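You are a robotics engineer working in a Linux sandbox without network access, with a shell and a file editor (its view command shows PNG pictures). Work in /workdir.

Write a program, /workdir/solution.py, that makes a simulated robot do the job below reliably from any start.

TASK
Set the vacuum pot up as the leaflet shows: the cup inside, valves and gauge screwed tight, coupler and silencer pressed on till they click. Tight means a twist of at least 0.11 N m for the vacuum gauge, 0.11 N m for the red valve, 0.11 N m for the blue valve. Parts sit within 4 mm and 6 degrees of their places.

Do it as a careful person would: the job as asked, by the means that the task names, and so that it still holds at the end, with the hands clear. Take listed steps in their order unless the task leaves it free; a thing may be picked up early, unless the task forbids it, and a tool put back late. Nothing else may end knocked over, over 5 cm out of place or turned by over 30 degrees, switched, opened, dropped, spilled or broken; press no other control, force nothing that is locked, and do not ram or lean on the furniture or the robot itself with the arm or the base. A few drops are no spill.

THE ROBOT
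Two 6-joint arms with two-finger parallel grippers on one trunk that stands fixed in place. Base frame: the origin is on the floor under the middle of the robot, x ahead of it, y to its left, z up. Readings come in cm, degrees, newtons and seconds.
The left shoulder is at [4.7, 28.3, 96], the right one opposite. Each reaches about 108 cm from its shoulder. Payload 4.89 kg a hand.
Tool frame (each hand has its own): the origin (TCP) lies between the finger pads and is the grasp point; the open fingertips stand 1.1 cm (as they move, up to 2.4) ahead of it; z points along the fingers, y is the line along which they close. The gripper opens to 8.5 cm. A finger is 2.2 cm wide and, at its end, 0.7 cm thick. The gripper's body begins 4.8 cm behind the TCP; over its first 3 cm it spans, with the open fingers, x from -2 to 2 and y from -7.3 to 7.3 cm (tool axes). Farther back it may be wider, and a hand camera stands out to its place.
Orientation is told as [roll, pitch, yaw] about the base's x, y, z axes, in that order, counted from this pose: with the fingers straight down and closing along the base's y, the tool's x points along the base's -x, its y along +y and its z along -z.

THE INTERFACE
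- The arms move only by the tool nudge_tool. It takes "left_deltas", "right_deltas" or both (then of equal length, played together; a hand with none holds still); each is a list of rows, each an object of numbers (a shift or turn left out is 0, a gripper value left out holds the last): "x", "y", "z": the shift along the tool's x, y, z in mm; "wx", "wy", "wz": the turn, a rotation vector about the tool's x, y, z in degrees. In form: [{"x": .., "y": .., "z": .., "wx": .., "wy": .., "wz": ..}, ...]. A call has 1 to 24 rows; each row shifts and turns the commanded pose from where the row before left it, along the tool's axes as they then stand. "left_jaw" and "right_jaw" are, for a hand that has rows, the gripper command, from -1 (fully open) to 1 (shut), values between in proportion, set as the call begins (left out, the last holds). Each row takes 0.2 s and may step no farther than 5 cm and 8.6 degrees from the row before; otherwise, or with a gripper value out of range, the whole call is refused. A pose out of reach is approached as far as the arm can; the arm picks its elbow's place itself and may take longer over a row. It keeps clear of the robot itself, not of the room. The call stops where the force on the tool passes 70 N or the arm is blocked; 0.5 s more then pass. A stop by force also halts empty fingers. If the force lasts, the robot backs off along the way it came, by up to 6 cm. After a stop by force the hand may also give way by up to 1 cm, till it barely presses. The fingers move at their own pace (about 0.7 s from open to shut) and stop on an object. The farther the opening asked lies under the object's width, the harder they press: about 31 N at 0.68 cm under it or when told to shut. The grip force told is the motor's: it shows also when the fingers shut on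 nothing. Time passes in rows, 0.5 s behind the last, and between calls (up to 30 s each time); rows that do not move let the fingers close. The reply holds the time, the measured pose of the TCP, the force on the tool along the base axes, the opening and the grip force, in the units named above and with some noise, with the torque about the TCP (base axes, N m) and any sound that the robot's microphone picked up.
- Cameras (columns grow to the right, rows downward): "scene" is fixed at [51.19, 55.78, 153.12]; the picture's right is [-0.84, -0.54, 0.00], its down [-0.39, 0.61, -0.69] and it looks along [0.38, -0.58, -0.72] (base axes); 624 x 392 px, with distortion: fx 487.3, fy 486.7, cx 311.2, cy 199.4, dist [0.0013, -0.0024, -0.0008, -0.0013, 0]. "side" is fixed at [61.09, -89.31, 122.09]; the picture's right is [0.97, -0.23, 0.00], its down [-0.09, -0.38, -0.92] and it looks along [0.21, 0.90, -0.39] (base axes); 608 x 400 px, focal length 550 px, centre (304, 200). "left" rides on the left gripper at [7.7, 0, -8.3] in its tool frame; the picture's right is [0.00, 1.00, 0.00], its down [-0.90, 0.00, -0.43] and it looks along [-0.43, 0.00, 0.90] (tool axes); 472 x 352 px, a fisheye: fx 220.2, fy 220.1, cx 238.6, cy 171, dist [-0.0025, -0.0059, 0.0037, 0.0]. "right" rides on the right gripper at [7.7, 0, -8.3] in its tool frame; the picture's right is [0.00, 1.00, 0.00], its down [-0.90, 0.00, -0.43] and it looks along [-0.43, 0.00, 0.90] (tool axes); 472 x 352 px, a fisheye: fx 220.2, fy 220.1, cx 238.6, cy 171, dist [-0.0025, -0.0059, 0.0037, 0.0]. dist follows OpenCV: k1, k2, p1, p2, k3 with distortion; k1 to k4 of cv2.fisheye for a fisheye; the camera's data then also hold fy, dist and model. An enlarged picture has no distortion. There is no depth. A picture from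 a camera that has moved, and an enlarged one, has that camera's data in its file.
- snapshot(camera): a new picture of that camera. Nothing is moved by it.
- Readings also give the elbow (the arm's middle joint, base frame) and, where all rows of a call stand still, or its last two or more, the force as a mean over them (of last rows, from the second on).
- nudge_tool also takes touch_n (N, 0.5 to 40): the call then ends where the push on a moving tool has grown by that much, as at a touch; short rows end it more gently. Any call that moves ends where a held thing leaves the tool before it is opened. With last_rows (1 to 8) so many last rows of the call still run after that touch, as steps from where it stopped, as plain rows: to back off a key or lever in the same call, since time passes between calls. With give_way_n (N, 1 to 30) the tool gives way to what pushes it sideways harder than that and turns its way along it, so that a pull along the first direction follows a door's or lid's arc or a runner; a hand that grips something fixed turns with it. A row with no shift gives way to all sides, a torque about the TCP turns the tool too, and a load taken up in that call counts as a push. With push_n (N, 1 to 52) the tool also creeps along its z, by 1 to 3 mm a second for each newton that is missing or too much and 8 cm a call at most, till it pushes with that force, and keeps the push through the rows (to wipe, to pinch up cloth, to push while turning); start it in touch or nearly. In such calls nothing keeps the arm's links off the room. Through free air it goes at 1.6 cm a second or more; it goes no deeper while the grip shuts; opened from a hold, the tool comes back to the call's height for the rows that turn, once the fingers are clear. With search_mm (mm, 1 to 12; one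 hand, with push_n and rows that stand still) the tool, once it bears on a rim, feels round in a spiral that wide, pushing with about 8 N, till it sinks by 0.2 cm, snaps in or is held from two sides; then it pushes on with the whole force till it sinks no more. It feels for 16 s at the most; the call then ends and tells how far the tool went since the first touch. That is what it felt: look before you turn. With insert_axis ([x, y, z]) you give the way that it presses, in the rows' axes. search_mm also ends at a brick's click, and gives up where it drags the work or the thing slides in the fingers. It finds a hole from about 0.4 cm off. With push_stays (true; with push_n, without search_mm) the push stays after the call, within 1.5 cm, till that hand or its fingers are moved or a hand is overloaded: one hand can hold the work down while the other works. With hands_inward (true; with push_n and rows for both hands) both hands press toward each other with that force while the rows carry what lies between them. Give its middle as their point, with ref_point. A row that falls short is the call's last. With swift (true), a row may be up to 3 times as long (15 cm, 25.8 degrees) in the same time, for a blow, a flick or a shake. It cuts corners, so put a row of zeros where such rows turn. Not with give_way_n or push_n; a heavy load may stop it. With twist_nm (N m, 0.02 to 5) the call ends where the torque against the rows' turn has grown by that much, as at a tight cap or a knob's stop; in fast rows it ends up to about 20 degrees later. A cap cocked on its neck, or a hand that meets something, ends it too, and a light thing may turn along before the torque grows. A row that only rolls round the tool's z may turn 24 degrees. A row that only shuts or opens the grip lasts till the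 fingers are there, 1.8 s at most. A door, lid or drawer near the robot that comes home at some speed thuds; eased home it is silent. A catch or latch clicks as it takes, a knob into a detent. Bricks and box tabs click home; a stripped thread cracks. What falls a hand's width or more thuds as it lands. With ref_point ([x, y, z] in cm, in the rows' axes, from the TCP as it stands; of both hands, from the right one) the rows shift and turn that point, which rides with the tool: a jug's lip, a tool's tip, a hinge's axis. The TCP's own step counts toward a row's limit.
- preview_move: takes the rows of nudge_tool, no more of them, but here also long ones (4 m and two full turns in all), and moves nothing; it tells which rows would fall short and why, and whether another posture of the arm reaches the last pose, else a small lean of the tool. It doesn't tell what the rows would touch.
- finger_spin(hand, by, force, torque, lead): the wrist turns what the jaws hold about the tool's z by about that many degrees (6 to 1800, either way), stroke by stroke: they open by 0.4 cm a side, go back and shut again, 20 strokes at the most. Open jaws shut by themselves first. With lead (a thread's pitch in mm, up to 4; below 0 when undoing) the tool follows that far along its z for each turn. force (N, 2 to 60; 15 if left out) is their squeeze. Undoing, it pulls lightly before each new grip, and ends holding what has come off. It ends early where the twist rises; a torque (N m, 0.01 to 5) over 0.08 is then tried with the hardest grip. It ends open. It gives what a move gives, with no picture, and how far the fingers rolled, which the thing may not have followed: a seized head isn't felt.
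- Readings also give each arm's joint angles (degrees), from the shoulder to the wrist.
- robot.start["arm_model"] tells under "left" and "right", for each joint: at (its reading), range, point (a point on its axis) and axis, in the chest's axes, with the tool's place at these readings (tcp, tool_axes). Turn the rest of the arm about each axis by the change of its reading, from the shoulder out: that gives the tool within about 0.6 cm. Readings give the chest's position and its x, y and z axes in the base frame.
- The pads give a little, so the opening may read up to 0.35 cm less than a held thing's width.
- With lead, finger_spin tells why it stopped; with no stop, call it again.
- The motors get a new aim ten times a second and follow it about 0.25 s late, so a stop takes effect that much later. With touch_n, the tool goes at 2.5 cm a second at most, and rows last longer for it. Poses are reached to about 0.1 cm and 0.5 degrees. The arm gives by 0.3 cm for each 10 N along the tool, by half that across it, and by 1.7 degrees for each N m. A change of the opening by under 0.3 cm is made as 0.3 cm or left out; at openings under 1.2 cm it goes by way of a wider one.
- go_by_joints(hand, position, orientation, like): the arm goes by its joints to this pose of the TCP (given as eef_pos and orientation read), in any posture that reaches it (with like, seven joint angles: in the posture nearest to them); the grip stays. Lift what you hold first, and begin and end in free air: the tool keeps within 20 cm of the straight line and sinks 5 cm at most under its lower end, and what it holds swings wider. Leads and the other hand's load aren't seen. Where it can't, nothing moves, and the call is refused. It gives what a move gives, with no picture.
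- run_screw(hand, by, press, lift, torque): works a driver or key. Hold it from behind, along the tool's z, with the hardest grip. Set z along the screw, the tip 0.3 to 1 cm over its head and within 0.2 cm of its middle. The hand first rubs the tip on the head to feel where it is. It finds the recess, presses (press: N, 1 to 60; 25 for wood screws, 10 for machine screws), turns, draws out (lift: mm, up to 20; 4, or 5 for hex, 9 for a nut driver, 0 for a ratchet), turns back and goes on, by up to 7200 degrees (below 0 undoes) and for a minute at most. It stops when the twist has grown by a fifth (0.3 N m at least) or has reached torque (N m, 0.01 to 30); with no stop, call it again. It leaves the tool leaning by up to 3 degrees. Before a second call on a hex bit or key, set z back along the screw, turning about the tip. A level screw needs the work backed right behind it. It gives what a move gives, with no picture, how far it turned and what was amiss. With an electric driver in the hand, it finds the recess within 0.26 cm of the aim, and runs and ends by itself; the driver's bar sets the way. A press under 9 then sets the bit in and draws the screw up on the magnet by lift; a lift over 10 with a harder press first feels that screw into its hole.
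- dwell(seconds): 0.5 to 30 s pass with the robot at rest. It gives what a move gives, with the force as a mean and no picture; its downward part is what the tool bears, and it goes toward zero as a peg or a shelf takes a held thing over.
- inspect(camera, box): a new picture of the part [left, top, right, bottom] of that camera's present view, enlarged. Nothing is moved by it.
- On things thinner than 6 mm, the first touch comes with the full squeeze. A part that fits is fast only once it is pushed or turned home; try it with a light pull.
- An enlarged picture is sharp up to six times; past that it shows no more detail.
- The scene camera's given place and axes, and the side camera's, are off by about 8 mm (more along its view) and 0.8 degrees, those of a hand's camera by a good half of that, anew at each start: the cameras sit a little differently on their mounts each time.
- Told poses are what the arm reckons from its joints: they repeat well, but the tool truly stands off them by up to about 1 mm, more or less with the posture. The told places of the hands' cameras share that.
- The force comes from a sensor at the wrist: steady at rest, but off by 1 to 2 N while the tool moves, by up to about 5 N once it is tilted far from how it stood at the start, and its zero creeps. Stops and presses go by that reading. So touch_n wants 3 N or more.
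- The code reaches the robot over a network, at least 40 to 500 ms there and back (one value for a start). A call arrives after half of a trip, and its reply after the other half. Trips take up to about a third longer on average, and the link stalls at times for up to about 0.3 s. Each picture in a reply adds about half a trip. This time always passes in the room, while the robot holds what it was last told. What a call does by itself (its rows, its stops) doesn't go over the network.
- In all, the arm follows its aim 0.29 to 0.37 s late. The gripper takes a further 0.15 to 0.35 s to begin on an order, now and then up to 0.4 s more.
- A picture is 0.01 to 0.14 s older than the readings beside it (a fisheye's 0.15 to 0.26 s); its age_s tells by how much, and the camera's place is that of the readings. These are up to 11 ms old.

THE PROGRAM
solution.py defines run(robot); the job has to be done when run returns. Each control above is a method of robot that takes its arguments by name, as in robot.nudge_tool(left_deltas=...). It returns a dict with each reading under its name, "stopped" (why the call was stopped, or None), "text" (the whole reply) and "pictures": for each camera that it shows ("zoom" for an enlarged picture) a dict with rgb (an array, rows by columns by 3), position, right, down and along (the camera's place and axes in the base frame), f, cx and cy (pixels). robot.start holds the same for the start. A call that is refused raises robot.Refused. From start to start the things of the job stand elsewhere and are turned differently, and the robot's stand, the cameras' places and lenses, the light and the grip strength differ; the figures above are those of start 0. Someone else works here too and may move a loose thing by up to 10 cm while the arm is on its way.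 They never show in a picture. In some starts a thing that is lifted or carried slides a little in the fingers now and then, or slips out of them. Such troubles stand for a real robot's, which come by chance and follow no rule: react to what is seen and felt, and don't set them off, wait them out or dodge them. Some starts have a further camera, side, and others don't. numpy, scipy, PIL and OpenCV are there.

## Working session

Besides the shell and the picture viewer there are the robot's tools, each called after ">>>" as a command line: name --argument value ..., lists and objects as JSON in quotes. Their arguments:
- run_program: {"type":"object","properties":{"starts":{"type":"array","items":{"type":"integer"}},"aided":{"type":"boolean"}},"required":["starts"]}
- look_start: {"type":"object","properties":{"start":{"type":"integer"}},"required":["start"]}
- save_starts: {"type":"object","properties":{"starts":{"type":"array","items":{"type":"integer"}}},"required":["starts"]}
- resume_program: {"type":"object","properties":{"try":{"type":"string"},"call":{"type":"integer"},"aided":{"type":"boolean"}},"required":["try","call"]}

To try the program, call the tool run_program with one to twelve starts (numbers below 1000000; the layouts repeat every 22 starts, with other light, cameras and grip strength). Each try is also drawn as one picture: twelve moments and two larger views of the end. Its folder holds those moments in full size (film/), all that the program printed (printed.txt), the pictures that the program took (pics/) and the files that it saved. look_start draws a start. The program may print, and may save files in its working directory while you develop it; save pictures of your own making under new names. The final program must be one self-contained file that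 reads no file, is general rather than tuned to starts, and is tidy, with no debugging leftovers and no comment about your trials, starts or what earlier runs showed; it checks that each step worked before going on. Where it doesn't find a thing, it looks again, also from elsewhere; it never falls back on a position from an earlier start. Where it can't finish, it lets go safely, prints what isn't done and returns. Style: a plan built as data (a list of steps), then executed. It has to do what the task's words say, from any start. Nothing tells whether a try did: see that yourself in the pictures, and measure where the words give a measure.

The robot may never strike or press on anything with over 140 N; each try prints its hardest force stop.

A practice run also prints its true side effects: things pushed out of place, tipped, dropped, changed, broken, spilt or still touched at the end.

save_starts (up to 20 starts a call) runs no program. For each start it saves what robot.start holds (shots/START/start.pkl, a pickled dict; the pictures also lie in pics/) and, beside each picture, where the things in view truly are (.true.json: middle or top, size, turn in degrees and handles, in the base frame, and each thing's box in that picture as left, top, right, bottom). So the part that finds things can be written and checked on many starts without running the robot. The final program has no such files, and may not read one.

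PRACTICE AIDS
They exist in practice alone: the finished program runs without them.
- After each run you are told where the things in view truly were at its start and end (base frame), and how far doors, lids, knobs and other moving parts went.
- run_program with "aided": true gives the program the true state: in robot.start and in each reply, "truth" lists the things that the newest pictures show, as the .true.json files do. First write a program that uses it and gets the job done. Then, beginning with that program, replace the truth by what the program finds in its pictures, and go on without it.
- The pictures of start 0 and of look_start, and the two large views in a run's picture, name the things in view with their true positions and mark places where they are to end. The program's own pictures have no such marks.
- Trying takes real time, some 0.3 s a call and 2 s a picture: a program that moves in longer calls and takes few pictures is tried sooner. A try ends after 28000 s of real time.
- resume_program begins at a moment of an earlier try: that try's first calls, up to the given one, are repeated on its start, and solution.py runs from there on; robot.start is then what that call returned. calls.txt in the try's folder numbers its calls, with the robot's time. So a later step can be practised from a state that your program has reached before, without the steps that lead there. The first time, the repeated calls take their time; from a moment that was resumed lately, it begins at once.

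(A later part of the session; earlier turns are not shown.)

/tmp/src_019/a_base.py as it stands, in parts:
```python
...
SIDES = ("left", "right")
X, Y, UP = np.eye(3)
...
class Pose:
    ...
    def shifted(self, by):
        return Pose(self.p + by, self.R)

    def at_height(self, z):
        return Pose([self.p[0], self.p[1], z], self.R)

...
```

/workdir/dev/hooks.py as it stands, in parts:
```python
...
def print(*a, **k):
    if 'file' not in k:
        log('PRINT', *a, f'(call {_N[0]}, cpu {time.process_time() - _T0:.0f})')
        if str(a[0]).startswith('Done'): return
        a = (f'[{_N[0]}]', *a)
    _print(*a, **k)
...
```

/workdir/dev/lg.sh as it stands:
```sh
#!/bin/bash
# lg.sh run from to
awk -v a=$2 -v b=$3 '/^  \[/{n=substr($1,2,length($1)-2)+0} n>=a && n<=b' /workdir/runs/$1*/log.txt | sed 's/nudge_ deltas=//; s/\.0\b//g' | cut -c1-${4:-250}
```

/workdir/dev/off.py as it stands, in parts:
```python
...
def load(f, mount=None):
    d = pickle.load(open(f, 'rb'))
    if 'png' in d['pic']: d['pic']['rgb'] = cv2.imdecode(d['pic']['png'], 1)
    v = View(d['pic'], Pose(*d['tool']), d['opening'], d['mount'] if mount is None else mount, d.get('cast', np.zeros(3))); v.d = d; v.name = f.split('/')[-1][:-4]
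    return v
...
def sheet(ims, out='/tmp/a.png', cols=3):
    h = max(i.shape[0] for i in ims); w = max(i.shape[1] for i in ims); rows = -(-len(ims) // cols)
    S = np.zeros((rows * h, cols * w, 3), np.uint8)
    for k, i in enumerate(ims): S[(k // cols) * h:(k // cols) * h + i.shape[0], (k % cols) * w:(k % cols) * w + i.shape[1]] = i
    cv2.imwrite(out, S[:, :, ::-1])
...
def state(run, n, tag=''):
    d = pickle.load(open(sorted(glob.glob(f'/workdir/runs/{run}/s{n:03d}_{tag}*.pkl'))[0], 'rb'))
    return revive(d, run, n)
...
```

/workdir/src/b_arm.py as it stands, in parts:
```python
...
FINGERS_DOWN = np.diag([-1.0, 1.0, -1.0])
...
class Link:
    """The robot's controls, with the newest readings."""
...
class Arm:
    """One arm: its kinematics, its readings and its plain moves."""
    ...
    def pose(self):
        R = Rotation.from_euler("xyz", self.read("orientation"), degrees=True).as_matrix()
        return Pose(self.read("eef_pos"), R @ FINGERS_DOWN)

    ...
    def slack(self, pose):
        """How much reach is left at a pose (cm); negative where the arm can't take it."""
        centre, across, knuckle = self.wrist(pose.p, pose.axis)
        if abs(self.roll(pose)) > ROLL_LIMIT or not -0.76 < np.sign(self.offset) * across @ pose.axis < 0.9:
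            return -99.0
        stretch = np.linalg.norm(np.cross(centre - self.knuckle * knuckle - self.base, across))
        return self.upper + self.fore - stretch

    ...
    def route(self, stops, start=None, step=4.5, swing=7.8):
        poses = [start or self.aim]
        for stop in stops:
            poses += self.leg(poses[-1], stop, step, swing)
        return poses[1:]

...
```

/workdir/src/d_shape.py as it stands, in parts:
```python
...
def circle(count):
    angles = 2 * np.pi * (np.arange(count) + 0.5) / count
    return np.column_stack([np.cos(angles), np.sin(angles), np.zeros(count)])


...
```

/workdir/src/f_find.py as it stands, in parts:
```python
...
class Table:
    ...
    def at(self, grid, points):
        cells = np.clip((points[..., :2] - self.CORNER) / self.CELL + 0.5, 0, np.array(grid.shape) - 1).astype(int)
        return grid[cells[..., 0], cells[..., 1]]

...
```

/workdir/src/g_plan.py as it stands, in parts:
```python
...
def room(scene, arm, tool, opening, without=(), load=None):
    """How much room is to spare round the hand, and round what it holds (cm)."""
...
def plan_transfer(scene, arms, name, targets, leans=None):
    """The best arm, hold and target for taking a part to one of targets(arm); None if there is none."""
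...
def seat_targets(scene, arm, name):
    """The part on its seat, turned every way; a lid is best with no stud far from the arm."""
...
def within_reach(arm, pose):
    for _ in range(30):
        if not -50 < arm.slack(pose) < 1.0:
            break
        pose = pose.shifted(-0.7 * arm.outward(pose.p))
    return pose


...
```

```bash
cd /workdir; dev/lg.sh 022_start2 4 58 260 | sed 's/; the commanded pose.*//; s/stopped in row/SR/' | cut -c1-200; sed -n 75,90p src/c_view.py
```

```text
  [4] 463.7 R nudge_ right=3 [86.89, -9.12, 89.9] [-0.1, 0, 62.8] F [-0.1, -0.5, 0.3] M [0.08, 0.01, 0.01] w 4.28 0.1 | 
  [5] 465.3 R nudge_ right=1 jaw=1 [86.86, -9.11, 89.9] [-0.1, 0, 62.8] F [-1.2, 0.2, 0.1] M [0.08, 0.05, 0] w 2.16 40.6 | 
  [6] 466.8 R nudge_ right=3 [86.86, -9.11, 89.9] [-0.1, 0, 62.8] F [-1.4, 0.4, 0.3] M [0.06, 0.05, 0.01] w 2.16 40.9 | 
  [7] 476.4 R nudge_ right=24 twist_nm=0.05 [86.85, -9.19, 89.85] [-0.2, -0.1, -117.3] F [-3.4, -3.2, 0.1] M [-0.02, 0.16, 0.01] w 2.11 40.7 | 
  [8] 477.8 R nudge_ right=3 [86.85, -9.19, 89.85] [-0.1, -0.1, -117.3] F [-3.2, -3.1, 0.1] M [-0.02, 0.14, 0.02] w 2.11 40.4 | 
  [9] 479.6 R nudge_ right=1 jaw=-0.01 [86.85, -9.19, 89.86] [-0.1, -0.1, -117.3] F [0.1, -0.2, 0.1] M [0.06, 0.03, -0.01] w 4.33 0 | 
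  [10] 485.3 R nudge_ right=24 [86.94, -9.13, 89.9] [0.2, 0.2, 62.7] F [-0.1, -0.1, 0.1] M [0.05, -0.01, 0] w 4.33 0 | 
  [11] 486.5 R nudge_ right=2 [86.94, -9.13, 89.9] [0.2, 0.1, 62.5] F [0.1, -0.2, -0.1] M [0.04, 0.03, 0] w 4.33 0.1 | 
  [12] 488.7 R nudge_ right=1 jaw=1 [86.91, -9.11, 89.9] [0.2, 0.2, 62.5] F [0, -0.1, 0.2] M [0.04, 0.02, 0] w 2.11 40.6 | 
  [13] 490.1 R nudge_ right=3 [86.91, -9.11, 89.9] [0.2, 0.2, 62.5] F [0, -0.1, 0.1] M [0.04, 0.02, -0.01] w 2.11 40.8 | 
  [14] 497 R nudge_ right=24 twist_nm=0.05 [86.86, -9.19, 89.87] [0.1, 0, -117.1] F [-2.3, -2.1, 0.2] M [-0.02, 0.18, 0.02] w 2.11 40.5 | 
  [15] 498.4 R nudge_ right=3 [86.86, -9.19, 89.87] [0.1, 0, -117.1] F [-2.6, -2.2, 0.4] M [-0.01, 0.18, 0.03] w 2.11 40.3 | 
  [16] 499.8 R nudge_ right=1 jaw=-0.01 [86.95, -9.15, 89.87] [0.1, 0, -117.1] F [-0.1, -0.3, -0.3] M [0.05, 0.01, 0.01] w 4.28 0 | 
  [17] 505.4 R nudge_ right=24 [86.89, -9.17, 89.91] [0, -0.1, 63.1] F [0.3, -0.8, 0.1] M [0.15, 0.06, 0.01] w 4.28 0 | 
  [18] 506.6 R nudge_ right=2 [86.9, -9.17, 89.91] [-0.1, -0.1, 63] F [0, -0.7, 0.1] M [0.13, 0.01, 0] w 4.28 0 | 
  [19] 508.2 R nudge_ right=1 jaw=1 [86.89, -9.17, 89.9] [0, -0.1, 63] F [-0.1, -0.6, -0.2] M [0.13, 0.04, 0.01] w 2.09 41.2 | 
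  [20] 509.6 R nudge_ right=3 [86.89, -9.17, 89.9] [0, -0.1, 63] F [0, -0.6, 0] M [0.14, 0.05, 0] w 2.09 40.9 | 
  [21] 519.3 R nudge_ right=24 twist_nm=0.05 [86.91, -9.18, 89.9] [0, -0.1, -117.3] F [-0.3, -0.6, -1.3] M [0.03, 0.04, 0] w 2.09 40.9 | 
  [22] 520.7 R nudge_ right=3 [86.91, -9.19, 89.92] [0, -0.1, -117.3] F [-0.5, -1.1, -1.1] M [0.05, 0.01, -0.01] w 2.09 40.8 | 
  [23] 523 R nudge_ right=1 jaw=-0.01 [86.91, -9.19, 89.91] [0, -0.1, -117.3] F [-0.1, -0.3, -0.5] M [0.07, -0.02, 0.01] w 4.35 0 | 
  [24] 528.6 R nudge_ right=24 [86.91, -9.17, 89.93] [0, 0.1, 62.7] F [-0.2, 0, -0.2] M [0.03, 0, 0] w 4.35 0.1 | 
  [25] 529.8 R nudge_ right=2 [86.91, -9.17, 89.93] [0, 0.1, 62.6] F [-0.3, -0.1, -0.3] M [0.05, -0.02, 0] w 4.35 0 | 
  [26] 532 R nudge_ right=1 jaw=1 [86.91, -9.17, 89.92] [0, 0.1, 62.6] F [0.2, -0.3, -0.5] M [0.06, 0, -0.01] w 2.04 40.6 | 
  [27] 533.4 R nudge_ right=3 [86.91, -9.17, 89.92] [0, 0.1, 62.6] F [0.1, -0.3, -0.5] M [0.05, -0.01, 0] w 2.04 40.5 | 
  [28] 542.6 R nudge_ right=24 twist_nm=0.05 [86.91, -9.18, 89.87] [0.1, 0.1, -117.1] F [0.2, -0.1, -0.3] M [0.03, 0.06, 0.01] w 2.04 40.7 | 
  [29] 544 R nudge_ right=3 [86.91, -9.18, 89.87] [0.1, 0.1, -117.1] F [0.4, 0, -0.3] M [0.01, 0.08, -0.01] w 2.04 40.2 | 
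  [30] 545.6 R nudge_ right=1 jaw=-0.01 [86.91, -9.18, 89.87] [0.1, 0.1, -117.1] F [0.4, 0.1, -0.3] M [0.03, 0.09, 0] w 4.33 0 | 
  [31] 551.2 R nudge_ right=24 [86.9, -9.18, 89.9] [0, 0.1, 63] F [0.2, 0, -0.5] M [0.03, 0.06, 0] w 4.33 0 | 
  [32] 552.4 R nudge_ right=2 [86.89, -9.16, 89.91] [0, 0.1, 62.9] F [0.3, -0.2, -0.4] M [0.06, 0.06, -0.01] w 4.33 0.1 | 
  [33] 554 R nudge_ right=1 jaw=1 [86.9, -9.17, 89.9] [0, 0.1, 62.9] F [0.8, -0.4, -0.4] M [0.05, 0.02, -0.01] w 2.04 40.7 | 
  [34] 555.5 R nudge_ right=3 [86.9, -9.17, 89.9] [0, 0.1, 62.9] F [0.9, -0.4, -0.4] M [0.05, 0.02, -0.01] w 2.04 40.6 | 
  [35] 565.5 R nudge_ right=24 twist_nm=0.05 [86.92, -9.2, 89.91] [-0.1, 0.1, -116.9] F [-0.3, -0.6, -2] M [0.04, 0.04, -0.02] w 2.04 40.9 | 
  [36] 566.9 R nudge_ right=3 [86.92, -9.2, 89.92] [-0.1, 0.1, -116.9] F [-0.4, -1.2, -1.8] M [0.05, 0.02, -0.01] w 2.04 41.2 | 
  [37] 569.2 R nudge_ right=1 jaw=-0.01 [86.85, -9.1, 89.9] [-0.1, 0.1, -116.9] F [0.3, -0.4, -0.3] M [0.1, 0.04, 0] w 4.28 0 | 
  [38] 574.8 R nudge_ right=24 [86.88, -9.14, 89.91] [0.2, 0, 63] F [0.5, -0.2, -0.7] M [0.05, 0.09, 0] w 4.33 0.1 | 
  [39] 576 R nudge_ right=2 [86.89, -9.14, 89.92] [0.1, 0, 62.9] F [0.6, -0.3, -0.5] M [0.07, 0.1, 0] w 4.28 0.1 | 
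  [40] 577.7 R nudge_ right=1 jaw=1 [86.9, -9.15, 89.91] [0.1, 0, 62.9] F [1.2, -0.6, -0.7] M [0.07, 0.07, -0.01] w 2 40.7 | 
  [41] 579.1 R nudge_ right=3 [86.9, -9.15, 89.91] [0.1, 0, 62.9] F [1.3, -0.8, -0.5] M [0.07, 0.08, -0.03] w 2 41 | 
  [42] 587.1 R nudge_ right=24 twist_nm=0.05 [86.87, -9.17, 89.86] [0.2, 0, -95.2] F [0, -0.3, -0.5] M [0.06, 0.06, -0.07] w 2 40.7 | SR 23 (right hand): the torque grew by the amount asked
  [43] 588.5 R nudge_ right=3 [86.87, -9.17, 89.86] [0.2, 0, -95] F [0.3, -0.4, -0.2] M [0.09, 0.05, -0.06] w 2 40.8 | 
  [44] 590 R nudge_ right=3 [86.87, -9.17, 89.87] [0.2, 0, -97.2] F [0.5, -0.4, -0.6] M [0.05, 0.09, 0.09] w 2 40.7 | 
  [45] 591.4 R nudge_ right=3 [86.87, -9.16, 89.87] [0.2, 0, -99.8] F [0.2, -0.3, -0.5] M [0.06, 0.05, 0.07] w 2 41.1 | 
  [46] 592.8 R nudge_ right=3 [86.87, -9.16, 89.87] [0.2, 0, -102.3] F [0.4, -0.2, -0.5] M [0.04, 0.07, 0.12] w 2 40.6 | 
  [47] 594.2 R nudge_ right=3 [86.87, -9.16, 89.87] [0.2, 0, -104.7] F [0.1, -0.2, -0.4] M [0.04, 0.01, 0.15] w 2 40.7 | 
  [48] 595.6 R nudge_ right=3 [86.87, -9.16, 89.87] [0.2, 0, -107] F [0.3, -0.3, -0.4] M [0.08, 0.06, 0.15] w 2 40.7 | 
  [49] 597.1 R nudge_ right=3 [86.87, -9.16, 89.87] [0.2, 0, -109.7] F [0.6, -0.2, -0.4] M [0.04, 0.11, 0.16] w 2 40.8 | 
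  [50] 598.5 R nudge_ right=3 [86.87, -9.16, 89.87] [0.2, 0, -112.1] F [0.4, -0.1, -0.4] M [0.04, 0.09, 0.15] w 2 41.1 | 
  [51] 599.9 R nudge_ right=3 [86.88, -9.16, 89.87] [0.2, 0, -114.7] F [0.3, 0, -0.6] M [0.01, 0.05, 0.15] w 2 40.8 | 
  [52] 601.3 R nudge_ right=3 [86.88, -9.16, 89.87] [0.2, 0, -117] F [0.3, -0.3, -0.5] M [0.05, 0.05, 0.18] w 2 40.4 | 
  [53] 602.7 R nudge_ right=3 [86.88, -9.18, 89.87] [0.2, -0.1, -119.2] F [0.5, -1.4, -0.3] M [0.05, 0.12, 0.25] w 2 40.7 | 
  [54] 604.1 R nudge_ right=3 [86.89, -9.22, 89.89] [0.2, -0.1, -121.9] F [1.3, -2.1, 0.2] M [0.04, 0.08, 0.34] w 1.96 40.6 | 
  [55] 605.5 R nudge_ right=3 [86.92, -9.23, 89.92] [0.2, -0.2, -124.2] F [2.8, -3.1, 0] M [0, 0.12, 0.4] w 1.96 41.1 | 
  [56] 606.9 R nudge_ right=3 [86.94, -9.26, 89.92] [0.3, -0.2, -126.5] F [3.1, -3.5, -0.2] M [0.03, 0.09, 0.48] w 2 40.9 | 
  [57] 608.3 R nudge_ right=3 [86.98, -9.28, 89.91] [0.3, 0, -128.9] F [2.9, -3.1, -0.5] M [0.05, 0.03, 0.48] w 2 41.4 | 
  [58] 610 R nudge_ right=1 jaw=-0.01 [86.93, -9.18, 89.92] [0.3, 0, -129.9] F [0.3, -0.5, -0.5] M [0.1, 0.06, -0.01] w 4.28 0.2 | 
def camera_of(tool):
    return tool @ CAMERA


def enlarge(arm, point, radius):
    """An enlarged picture of a ball of that radius round the point."""
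    lens = arm.link.robot.start["pictures"][arm.side]
    height, width = lens["rgb"].shape[:2]
    q = camera_of(arm.pose).local(point)
    middle = unit(q[:2]) * math.radians(between(q, UP)) * lens["f"] + [lens["cx"], lens["cy"]]
    half = max(lens["f"] * math.atan(radius / np.linalg.norm(q)), 25)
    middle = np.clip(middle, half, np.array([width, height]) - half)
    box = [int(round(n)) for n in (*(middle - half), *(middle + half))]
    picture = arm.link.call("inspect", camera=arm.side, box=box)["pictures"]["zoom"]
    return View(picture, arm.pose, arm.opening, arm.mount, arm.cast)
```

```bash
cd /workdir; dev/lg.sh 021_start2 161 180 260 | sed 's/; the commanded pose.*//; s/stopped in row/SR/' | cut -c1-230; echo; grep -h search_mm runs/021_start[235678]/log.txt | sed 's/ F \[[^]]*\] M \[[^]]*\]//' | cut -c1-260
```

```text
  [162] 382 L nudge_ left=1 jaw=0.06 [75.33, 11.56, 85.12] [0.3, -14.5, -23.8] F [0.2, -0.6, 0.4] M [0.07, 0.05, -0.03] w 4 0.1 | 
  [163] 387.3 L nudge_ left=22 [77.84, 10.98, 80.83] [0, 15.3, 127.1] F [0.4, 0.4, 1.2] M [-0.04, 0.12, -0.04] w 4 0 | 
CONFIRM blue valve [78.8   9.81 75.09] t91 ERR [0.1  0.01 0.09] dt1 v164
  [165] 390 L nudge_ left=3 [78.08, 10.63, 79.38] [0, 15.3, 126.6] F [0.4, 0.4, 0.9] M [-0.02, 0.12, -0.03] w 4 0.1 | 
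  [166] 392.4 L nudge_ left=8 touch_n=5 [78.49, 10.01, 77.06] [0.1, 15.8, 126.6] F [0.5, 0.7, 0.6] M [-0.09, 0.11, -0.05] w 4 0.2 | 
  [167] 394 L nudge_ left=1 jaw=1 [78.49, 10.02, 77.07] [0, 15.8, 126.6] F [0.8, 0.6, 1] M [-0.03, 0.1, -0.03] w 2.8 40.3 | 
  [168] 395.2 L nudge_ left=2 [78.49, 10.02, 77.07] [0.1, 15.8, 126.6] F [0.6, 0.8, 1.4] M [-0.06, 0.08, -0.03] w 2.8 40.2 | 
  [169] 397 L nudge_ left=5 [78.52, 10.02, 79.51] [0.1, 15.8, 126.6] F [0.8, 0.2, -0.5] M [-0.02, 0.13, -0.06] w 2.8 41.4 | 
  [170] 402.8 L nudge_ left=24 [84.18, -5.76, 93.53] [-41, -54.7, 24.9] F [-0.2, 1.3, 0.2] M [-0.05, 0.13, -0.15] w 2.8 40.6 | 
  [171] 405 L nudge_ left=7 [85.4, -9.11, 90.5] [0.7, -75.1, -20.4] F [-0.3, 0.7, 0] M [0, 0.13, -0.09] w 2.8 40.9 | 
CONFIRM lid [ 86.27 -14.6   84.86] t1 ERR [0.07 0.1  0.16] dt1 v172
INHAND False before blue valve [87.23 -9.83 90.09] t0 ERR [ 0.03 -0.03 -0.01] dt-1 | after blue valve [87.23 -9.83 90.09] t0 ERR [ 0.03 -0.03 -0.01] dt-1 v173
  [174] 409.1 L nudge_ left=5 touch_n=6 [85.41, -9.27, 89.25] [-0.7, -74.8, -19.5] F [-0.2, 0.9, 0.2] M [0, 0.16, -0.1] w 2.8 40.8 | 
  [175] 411.2 L nudge_ left=11 touch_n=4 [85.38, -9.27, 88.48] [-0.7, -74.7, -19.5] F [-0.3, 0.6, -0.5] M [-0.02, 0.08, -0.06] w 2.8 40.8 | SR 7 (left hand): the force on the tool changed by as much as was asked
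  [176] 429 L nudge_ left=3 push_n=8 search_mm=5 [85.07, -8.27, 87.94] [-0.5, -75.8, -16.2] F [3.8, -8.1, 8] M [-0.02, -0.04, -0.06] w 2.8 40.8 | the left tool went since the first touch: [-0.33, 1.01, -0.04]
  [177] 431 L nudge_ left=1 jaw=0.06 [85.07, -8.28, 87.93] [-0.1, -75.7, -16.6] F [-0.6, 0.2, 0.6] M [0.01, 0.08, -0.01] w 4 0.1 | 
  [178] 432.8 L nudge_ left=5 [81.37, -6.86, 88.59] [-0.3, -75.1, -16.4] F [-0.1, 0.5, 0.8] M [0.02, 0.14, -0.1] w 4 0.1 | 
  [179] 434.2 L nudge_ left=3 [81.3, -7.13, 88.88] [-0.1, -75.7, -16.6] F [-0.6, 0.7, 0.6] M [-0.02, 0.11, -0.11] w 4 0 | 
  [180] 437.4 L nudge_ left=11 [83.52, -7.01, 97.62] [-0.2, -14.5, -32] F [0.4, -0.1, 0.1] M [0, 0.08, -0.04] w 4 0 | 

  [95] 223.3 L nudge_ left=3 push_n=8 search_mm=5 [84.02, -7.09, 84.81] [0.5, -13.2, 12.2] w 1.68 40.3 | the left tool went since the first touch: [0.07, 0.13, -0.19] / stopped in row 3 (left hand): it sank and bears again, or is held from two sides; the comma
  [176] 429.0 L nudge_ left=3 push_n=8 search_mm=5 [85.07, -8.27, 87.94] [-0.5, -75.8, -16.2] w 2.8 40.8 | the left tool went since the first touch: [-0.33, 1.01, -0.04]
  [235] 665.0 L nudge_ left=3 push_n=8 search_mm=5 [79.82, -13.72, 88.32] [-0.1, -65.6, -27.2] w 2.84 40.5 | the left tool went since the first touch: [-0.35, 0.18, -0.01] / stopped in row 3 (left hand): it sank and bears again, or is held from two sides; the 
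  [364] 1173.4 R nudge_ right=3 push_n=8 search_mm=5 [79.36, -16.47, 90.74] [0.9, 75.5, -117.2] w 2.0 40.6 | the right tool went since the first touch: [-1.17, -0.67, -0.03]
  [414] 1293.5 L nudge_ left=3 push_n=8 search_mm=5 [85.18, -8.41, 90.37] [0.6, -85.8, -46.0] w 1.81 40.6 | the left tool went since the first touch: [-0.05, -0.03, -0.94] / stopped in row 3 (left hand): it sank and bears again, or is held from two sides; the 
  [378] 1188.0 L nudge_ left=3 push_n=8 search_mm=5 [78.89, 3.33, 90.6] [1.9, -85.4, -45.6] w 1.99 39.4 | the left tool went since the first touch: [0.38, -0.07, -0.25] / stopped in row 3 (left hand): it sank and bears again, or is held from two sides; the com
  [598] 1593.2 R nudge_ right=3 push_n=8 search_mm=5 [80.34, -7.64, 90.79] [-1.1, -76.0, 63.9] w 1.73 39.7 | the right tool went since the first touch: [0.05, 0.0, -0.93] / stopped in row 3 (right hand): it sank and bears again, or is held from two sides; the 
  [123] 289.6 R nudge_ right=3 push_n=8 search_mm=5 [83.06, -7.51, 87.22] [-0.2, -0.2, 41.0] w 2.37 42.6 | the right tool went since the first touch: [-0.39, -0.23, -0.08]
  [507] 1626.5 L nudge_ left=3 push_n=8 search_mm=5 [79.59, 32.33, 90.71] [1.6, -85.4, -5.2] w 2.01 31.3 | the left tool went since the first touch: [-0.21, 0.2, 0.01]
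  [352] 1011.7 L nudge_ left=3 push_n=8 search_mm=5 [90.05, 32.62, 88.58] [0.0, 39.6, -100.5] w 2.84 32.8 | the left tool went since the first touch: [0.12, 0.36, -0.65] / stopped in row 3 (left hand): it sank and bears again, or is held from two sides; the co
```

```bash
cd /workdir; cat dev/t5.py | head -40; dev/lg.sh 021_start7 158 167 200 | cut -c1-200; dev/lg.sh 021_start3 410 420 200 | cut -c1-200
```

```text
from off import *
import os
class FakeRobot:
    def __init__(s,n): s.start=pickle.load(open(f'/workdir/shots/{n}/start.pkl','rb'))
def scene_of(n):
    f=f'/tmp/scene{n}.pkl'
    if not os.path.exists(f):
        vs=[v for v in views(n) if v.name.endswith('sur')]; sc=Scene(Table(74.,[],[])); sc.update(vs); pickle.dump(sc,open(f,'wb'))
    return pickle.load(open(f,'rb'))
if __name__=='__main__':
  for n in map(int,sys.argv[1:]):
    sc=scene_of(n); link=Link(FakeRobot(n)); arms=[Arm(link,s) for s in SIDES]
    print('---',n,'missing',[k for k in LOOKS if k not in sc.poses])
    for name in ('cup','gasket','lid','slide','blue valve','red valve','gauge','silencer','coupler'):
        t0=time.time()
        if name=='slide':
            arm,track,blocked=plan_slide(sc,arms); print('slide',arm.side,track[0].round(0),(track[-1]-track[0]).round(0),blocked,'%.1fs'%(time.time()-t0))
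            sc.put('lid',sc.poses['lid'].shifted(track[-1]-track[0])); continue
        if name not in sc.poses: continue
        T=plan_transfer(sc,arms,name,lambda arm:list(seat_targets(sc,arm,name)))
        if T:
            a=sc.poses[name]@T.hold.tool; b=T.target@T.hold.tool
            print(name.ljust(10),T.arm.side[0],'cost %.2f chord %.1f w %.1f open %.1f tilt %d/%d roll %d/%d slack %.1f/%.1f room %.2f/%.2f'%(T.cost,T.hold.chord,T.hold.width,T.hold.opening,between(a.axis,-UP),between(b.axis,-UP),T.arm.roll(a),T.arm.roll(b),T.arm.slack(a),T.arm.slack(b),approach_room(sc,T.arm,a,T.hold.opening),approach_room(sc,T.arm,b,T.hold.opening,[name])),T.hold.tool.p.round(1),'%.1fs'%(time.time()-t0),flush=True)
        else: print(name,'NO PLAN','%.1fs'%(time.time()-t0),flush=True)
        sc.poses[name]=T.target if T else Pose(sc.seat(name)); sc.mounted.append(name)
  [158] 418 L nudge_ left=12 [83.31, 24.25, 100.1] [0.2, -14.7, 67.8] F [-0.6, -0.1, 0.6] M [-0.03, -0.06, -0.04] w 8.53 0.1 | 
EXAMINE lid [86.55 32.1  84.76] t0 ERR [0.05 0.   0.06] dt0 0.67+0.86 moved 0.03 v157 v159
  [160] 427.2 L nudge_ left=24 [79.59, 13.09, 85.17] [-0.1, -14.5, -99.1] F [-0.6, -0.3, 1.2] M [0.09, -0.07, 0.05] w 8.53 0 | 
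  [163] 431.8 L nudge_ left=12 [75.32, 10.88, 85.1] [-0.2, -14.7, -24.2] F [-1, 0.2, 0.1] M [-0.03, -0.13, 0.05] w 8.53 0.1 | 
EXAMINE gauge [71.71  4.51 76.89] t0 ERR [0.11 0.01 0.19] dt0 0.69+0.90 moved 0.12 v161 v164
EXAMINE blue valve [79.    9.49 75.12] t90 ERR [ 0.1  -0.11  0.12] dt0 0.57+0.80 moved 0.10 v162 v165
PLAN blue valve left cost 1.29 chord 1.5 w 2.8 open 4 tilt 25/65 roll -11/3 slack 1.4/29.9 room 0.43/0.73 [-0.18  1.91  3.48] to [86.9  36.59 84.95] 2s
  [166] 440.4 L nudge_ left=1 jaw=0.05 [75.33, 10.88, 85.1] [-0.2, -14.7, -24.3] F [-0.7, 0.3, 0.2] M [-0.04, -0.09, 0.05] w 4.05 0.1 | 
TROUBLE there is no clear way for the arm @ plan_way<travel<pick<seat<run<run
PRINT Trouble with the blue valve tight on the blue stud: there is no clear way for the arm. (call 166, cpu 121)
  [167] 443 L nudge_ left=7 [81.94, 13.93, 103.98] [0.2, 0.2, 0] F [-0.6, -0.8, 0] M [0.11, -0.09, 0] w 4.05 0.2 | 
  [410] 1256 R nudge_ right=12 [67.48, -19.19, 85.14] [-0.4, -14.6, 20.2] F [1.1, 0.6, 0] M [-0.07, 0.15, -0.03] w 8.52 0.2 | 
EXAMINE silencer [ 71.3  -17.78  75.28] t121 ERR [ 0.1  -0.08 -0.02] dt-0 0.63+0.86 moved 0.13 v409 v411
PLAN silencer right cost 3.42 chord 1.2 w 1.8 open 2.5 tilt 38/84 roll -3/-10 slack 8/18.7 room 0.11/0.28 [-2.02 -0.68  1.39] to [81.26 -5.84 88.77] 2s
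  [412] 1261.5 R nudge_ right=1 jaw=0.42 [67.49, -19.19, 85.13] [-0.4, -14.6, 20.2] F [1.4, 0.3, 0.1] M [-0.04, 0.19, -0.02] w 2.47 0.1 | 
  [413] 1264.2 R nudge_ right=9 [74.42, -19.06, 80.17] [16.1, 35.5, 8] F [1.6, 2.2, -0.3] M [-0.26, 0.2, 0.23] w 2.47 0 | 
CONFIRM silencer [ 71.24 -17.77  75.16] t121 ERR [ 0.04 -0.07 -0.14] dt-0 v414
  [415] 1266.6 R nudge_ right=3 [73.56, -18.65, 79.09] [16.1, 35.4, 8.5] F [2.1, 2.8, 0.1] M [-0.33, 0.23, 0.31] w 2.47 0 | 
  [416] 1269 R nudge_ right=8 touch_n=5 [71.97, -18.28, 77.12] [16.1, 35.5, 8.5] F [2.6, 2.7, 0.2] M [-0.31, 0.28, 0.29] w 2.47 0.1 | 
  [417] 1270.5 R nudge_ right=1 jaw=1 [72.02, -18.26, 77.12] [16, 35.9, 8.4] F [2.2, 3.3, 0.9] M [-0.32, 0.17, 0.28] w 1.73 40.3 | 
  [418] 1271.7 R nudge_ right=2 [72.02, -18.27, 77.12] [16, 35.9, 8.4] F [2.2, 3.3, 1] M [-0.35, 0.19, 0.31] w 1.73 39.9 | 
  [419] 1273.5 R nudge_ right=5 [71.99, -18.25, 79.61] [16, 35.9, 8.4] F [1.6, 3, -0.6] M [-0.34, 0.19, 0.29] w 1.73 40 | 
TROUBLE there is no clear way for the arm @ plan_way<travel<insert<<genexpr><seat<run
PRINT Trouble with the silencer clicked onto the blue valve: there is no clear way for the arm. (call 419, cpu 274)
  [420] 1275.4 R nudge_ right=3 [72.06, -18.23, 79.13] [16, 35.9, 8.4] F [1.3, 2.5, -0.5] M [-0.29, 0.16, 0.26] w 1.73 39.8 | 
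INHAND False before silencer [ 71.25 -17.77  77.18] t121 ERR [ 0.05 -0.07 -0.12] dt0 | after silencer [ 71.25 -17.77  77.18] t121 ERR [ 0.05 -0.07 -0.12] dt0 v421
```

```bash
cd /workdir/dev; cat > fake.py <<'E'
from off import *
class FakeRobot:
    def __init__(s,n): s.start=pickle.load(open(f'/workdir/shots/{n}/start.pkl','rb'))
def arms_of(n=0):
    link=Link(FakeRobot(n)); return [Arm(link,s) for s in SIDES]
def set_arm(arm,pose,opening):
    r=arm.link.readings=dict(arm.link.readings); r[arm.side+'_eef_pos']=list(pose.p); r[arm.side+'_orientation']=list(Rotation.from_matrix(pose.R@FINGERS_DOWN.T).as_euler('xyz',degrees=True)); r[arm.side+'_width']=opening; arm.aim=arm.pose
def plan_seat(sc,arms,name): return plan_transfer(sc,arms,name,lambda arm:list(seat_targets(sc,arm,name)))
E
cat > x.py <<'E'
from fake import *
d=state('021_start3',411,'plan'); sc=d['scene']; arms=arms_of(3); T=plan_seat(sc,arms[1:],'silencer'); arm=T.arm; h=T.hold
set_arm(arm,(sc.poses['silencer']@h.tool).shifted(2.5*UP),h.width); goal=(T.target@h.tool).shifted(2.9*UP)
sp=lambda p: room(sc,arm,p,arm.opening,['silencer'],h)
for rise in (None,0,6,12):
    level=max(arm.aim.p[2],goal.p[2])+(rise or 0)
    corners=[] if rise is None else [within_reach(arm,e.at_height(level)) for e in (arm.aim,goal)]
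    P=arm.route(corners+[goal],step=1.5,swing=6)
    print(rise,[c.p.round(0) for c in corners]); print(' slack',np.round([arm.slack(p) for p in P[::3]],0)); print(' room',np.round([sp(p) for p in P[::3]],1))
print(goal.axis, arm.aim.axis, arm.base)
E
export OMP_NUM_THREADS=1; python x.py; ls ../shots | paste -sd' '
```

```text
None []
 slack [  8.   9.  11.  12.  14.  15.  17.  18.  20.  22.  23. -99. -99. -99. -99.]
 room [2.3 2.5 2.4 2.5 1.9 1.2 0.6 0.4 0.8 1.4 1.7 1.2 0.9 0.5 0.7]
0 [array([ 72., -18.,  93.]), array([80., -8., 93.])]
 slack [  8.   7.   6.   5.   7.   8.  10.  12.  13.  15.  17.  19.  21.  23. -99. -99. -99. -99.  19.]
 room [2.5 2.5 2.5 2.5 2.5 2.5 2.5 2.5 2.5 2.5 2.5 2.5 2.5 2.5 2.5 2.2 1.3 1.3 1.5]
6 [array([ 72., -18.,  99.]), array([80., -8., 99.])]
 slack [  8.   7.   6.   5.   3.   4.   6.   7.   9.  11.  13.  15.  17.  19.  21. -99. -99. -99. -99.  20.  20.]
 room [2.5 2.5 2.5 2.5 2.5 2.5 2.5 2.5 2.5 2.5 2.5 2.5 2.5 2.5 2.5 2.5 2.5 2.5 2.5 2.5 2.5]
12 [array([ 71., -18., 105.]), array([ 80.,  -8., 105.])]
 slack [  8.   7.   6.   5.   4.   2.   2.   3.   5.   7.   8.  10.  12.  15.  17.  19. -99. -99. -99. -99. -99.  20.  20.  19.]
 room [2.5 2.5 2.5 2.5 2.5 2.5 2.5 2.5 2.5 2.5 2.5 2.5 2.5 2.5 2.5 2.5 2.5 2.5 2.5 2.5 2.5 2.5 2.5 1.5]
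[ 0.442  0.893 -0.087] [-0.589  0.194 -0.784] [  5.98 -42.01  95.99]
0 1 10 11 12 13 14 15 16 17 18 19 2 3 4 5 6 7 8 9
```

```bash
cd /workdir; grep -E '^(SEARCH|EXAMINE) silencer' runs/021_start2/log.txt; cd dev; cat > x.py <<'E'
from fake import *
d=state('021_start2',321,'plan'); sc=d['scene']; arms=arms_of(2); p=sc.poses['silencer']; t=sc.table
print(p.p,p.axis,t.at(t.to_clutter,p.p),t.at(t.to_edge,p.p))
ims=[]
for n in (42,340):
    d=state('021_start2',n,'update'); t=d['scene'].table
    im=np.dstack([255*(t.to_clutter==0),160*t.green,120*(t.to_edge>0)]).astype(np.uint8)
    for k,q in d['scene'].poses.items():
        c=((q.p[:2]-t.CORNER)/t.CELL).astype(int); cv2.circle(im,(int(c[1]),int(c[0])),2,(255,255,255),-1)
    ims.append(cv2.resize(im[::-1,::-1],None,fx=2,fy=2,interpolation=cv2.INTER_NEAREST))
sheet(ims,cols=2)
E
export OMP_NUM_THREADS=1; python x.py
```

```text
SEARCH silencer [66.33  1.95 74.13] t95 ERR [ 0.33 -0.05 -0.67] dt-3 0.68+0.80 2s
SEARCH silencer [66.3   1.82 74.79] t98 ERR [ 0.3  -0.18 -0.01] dt-0 0.67+0.65 6s
EXAMINE silencer [66.07  2.01 74.93] t98 ERR [0.07 0.01 0.13] dt-0 0.67+0.91 moved 0.32 v398 v400
EXAMINE silencer [86.73 -9.88 90.86] t0 ERR [0.13 0.02 0.16] dt0 0.68+0.85 moved 0.12 v420 v423
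EXAMINE silencer [86.63 -9.92 90.67] t0 ERR [ 0.03 -0.02  0.07] dt0 0.67+0.86 moved 0.10 v436 v439
[64.877  2.912 74.293] [ 0.829 -0.552 -0.093] 34.559692 2.5
```

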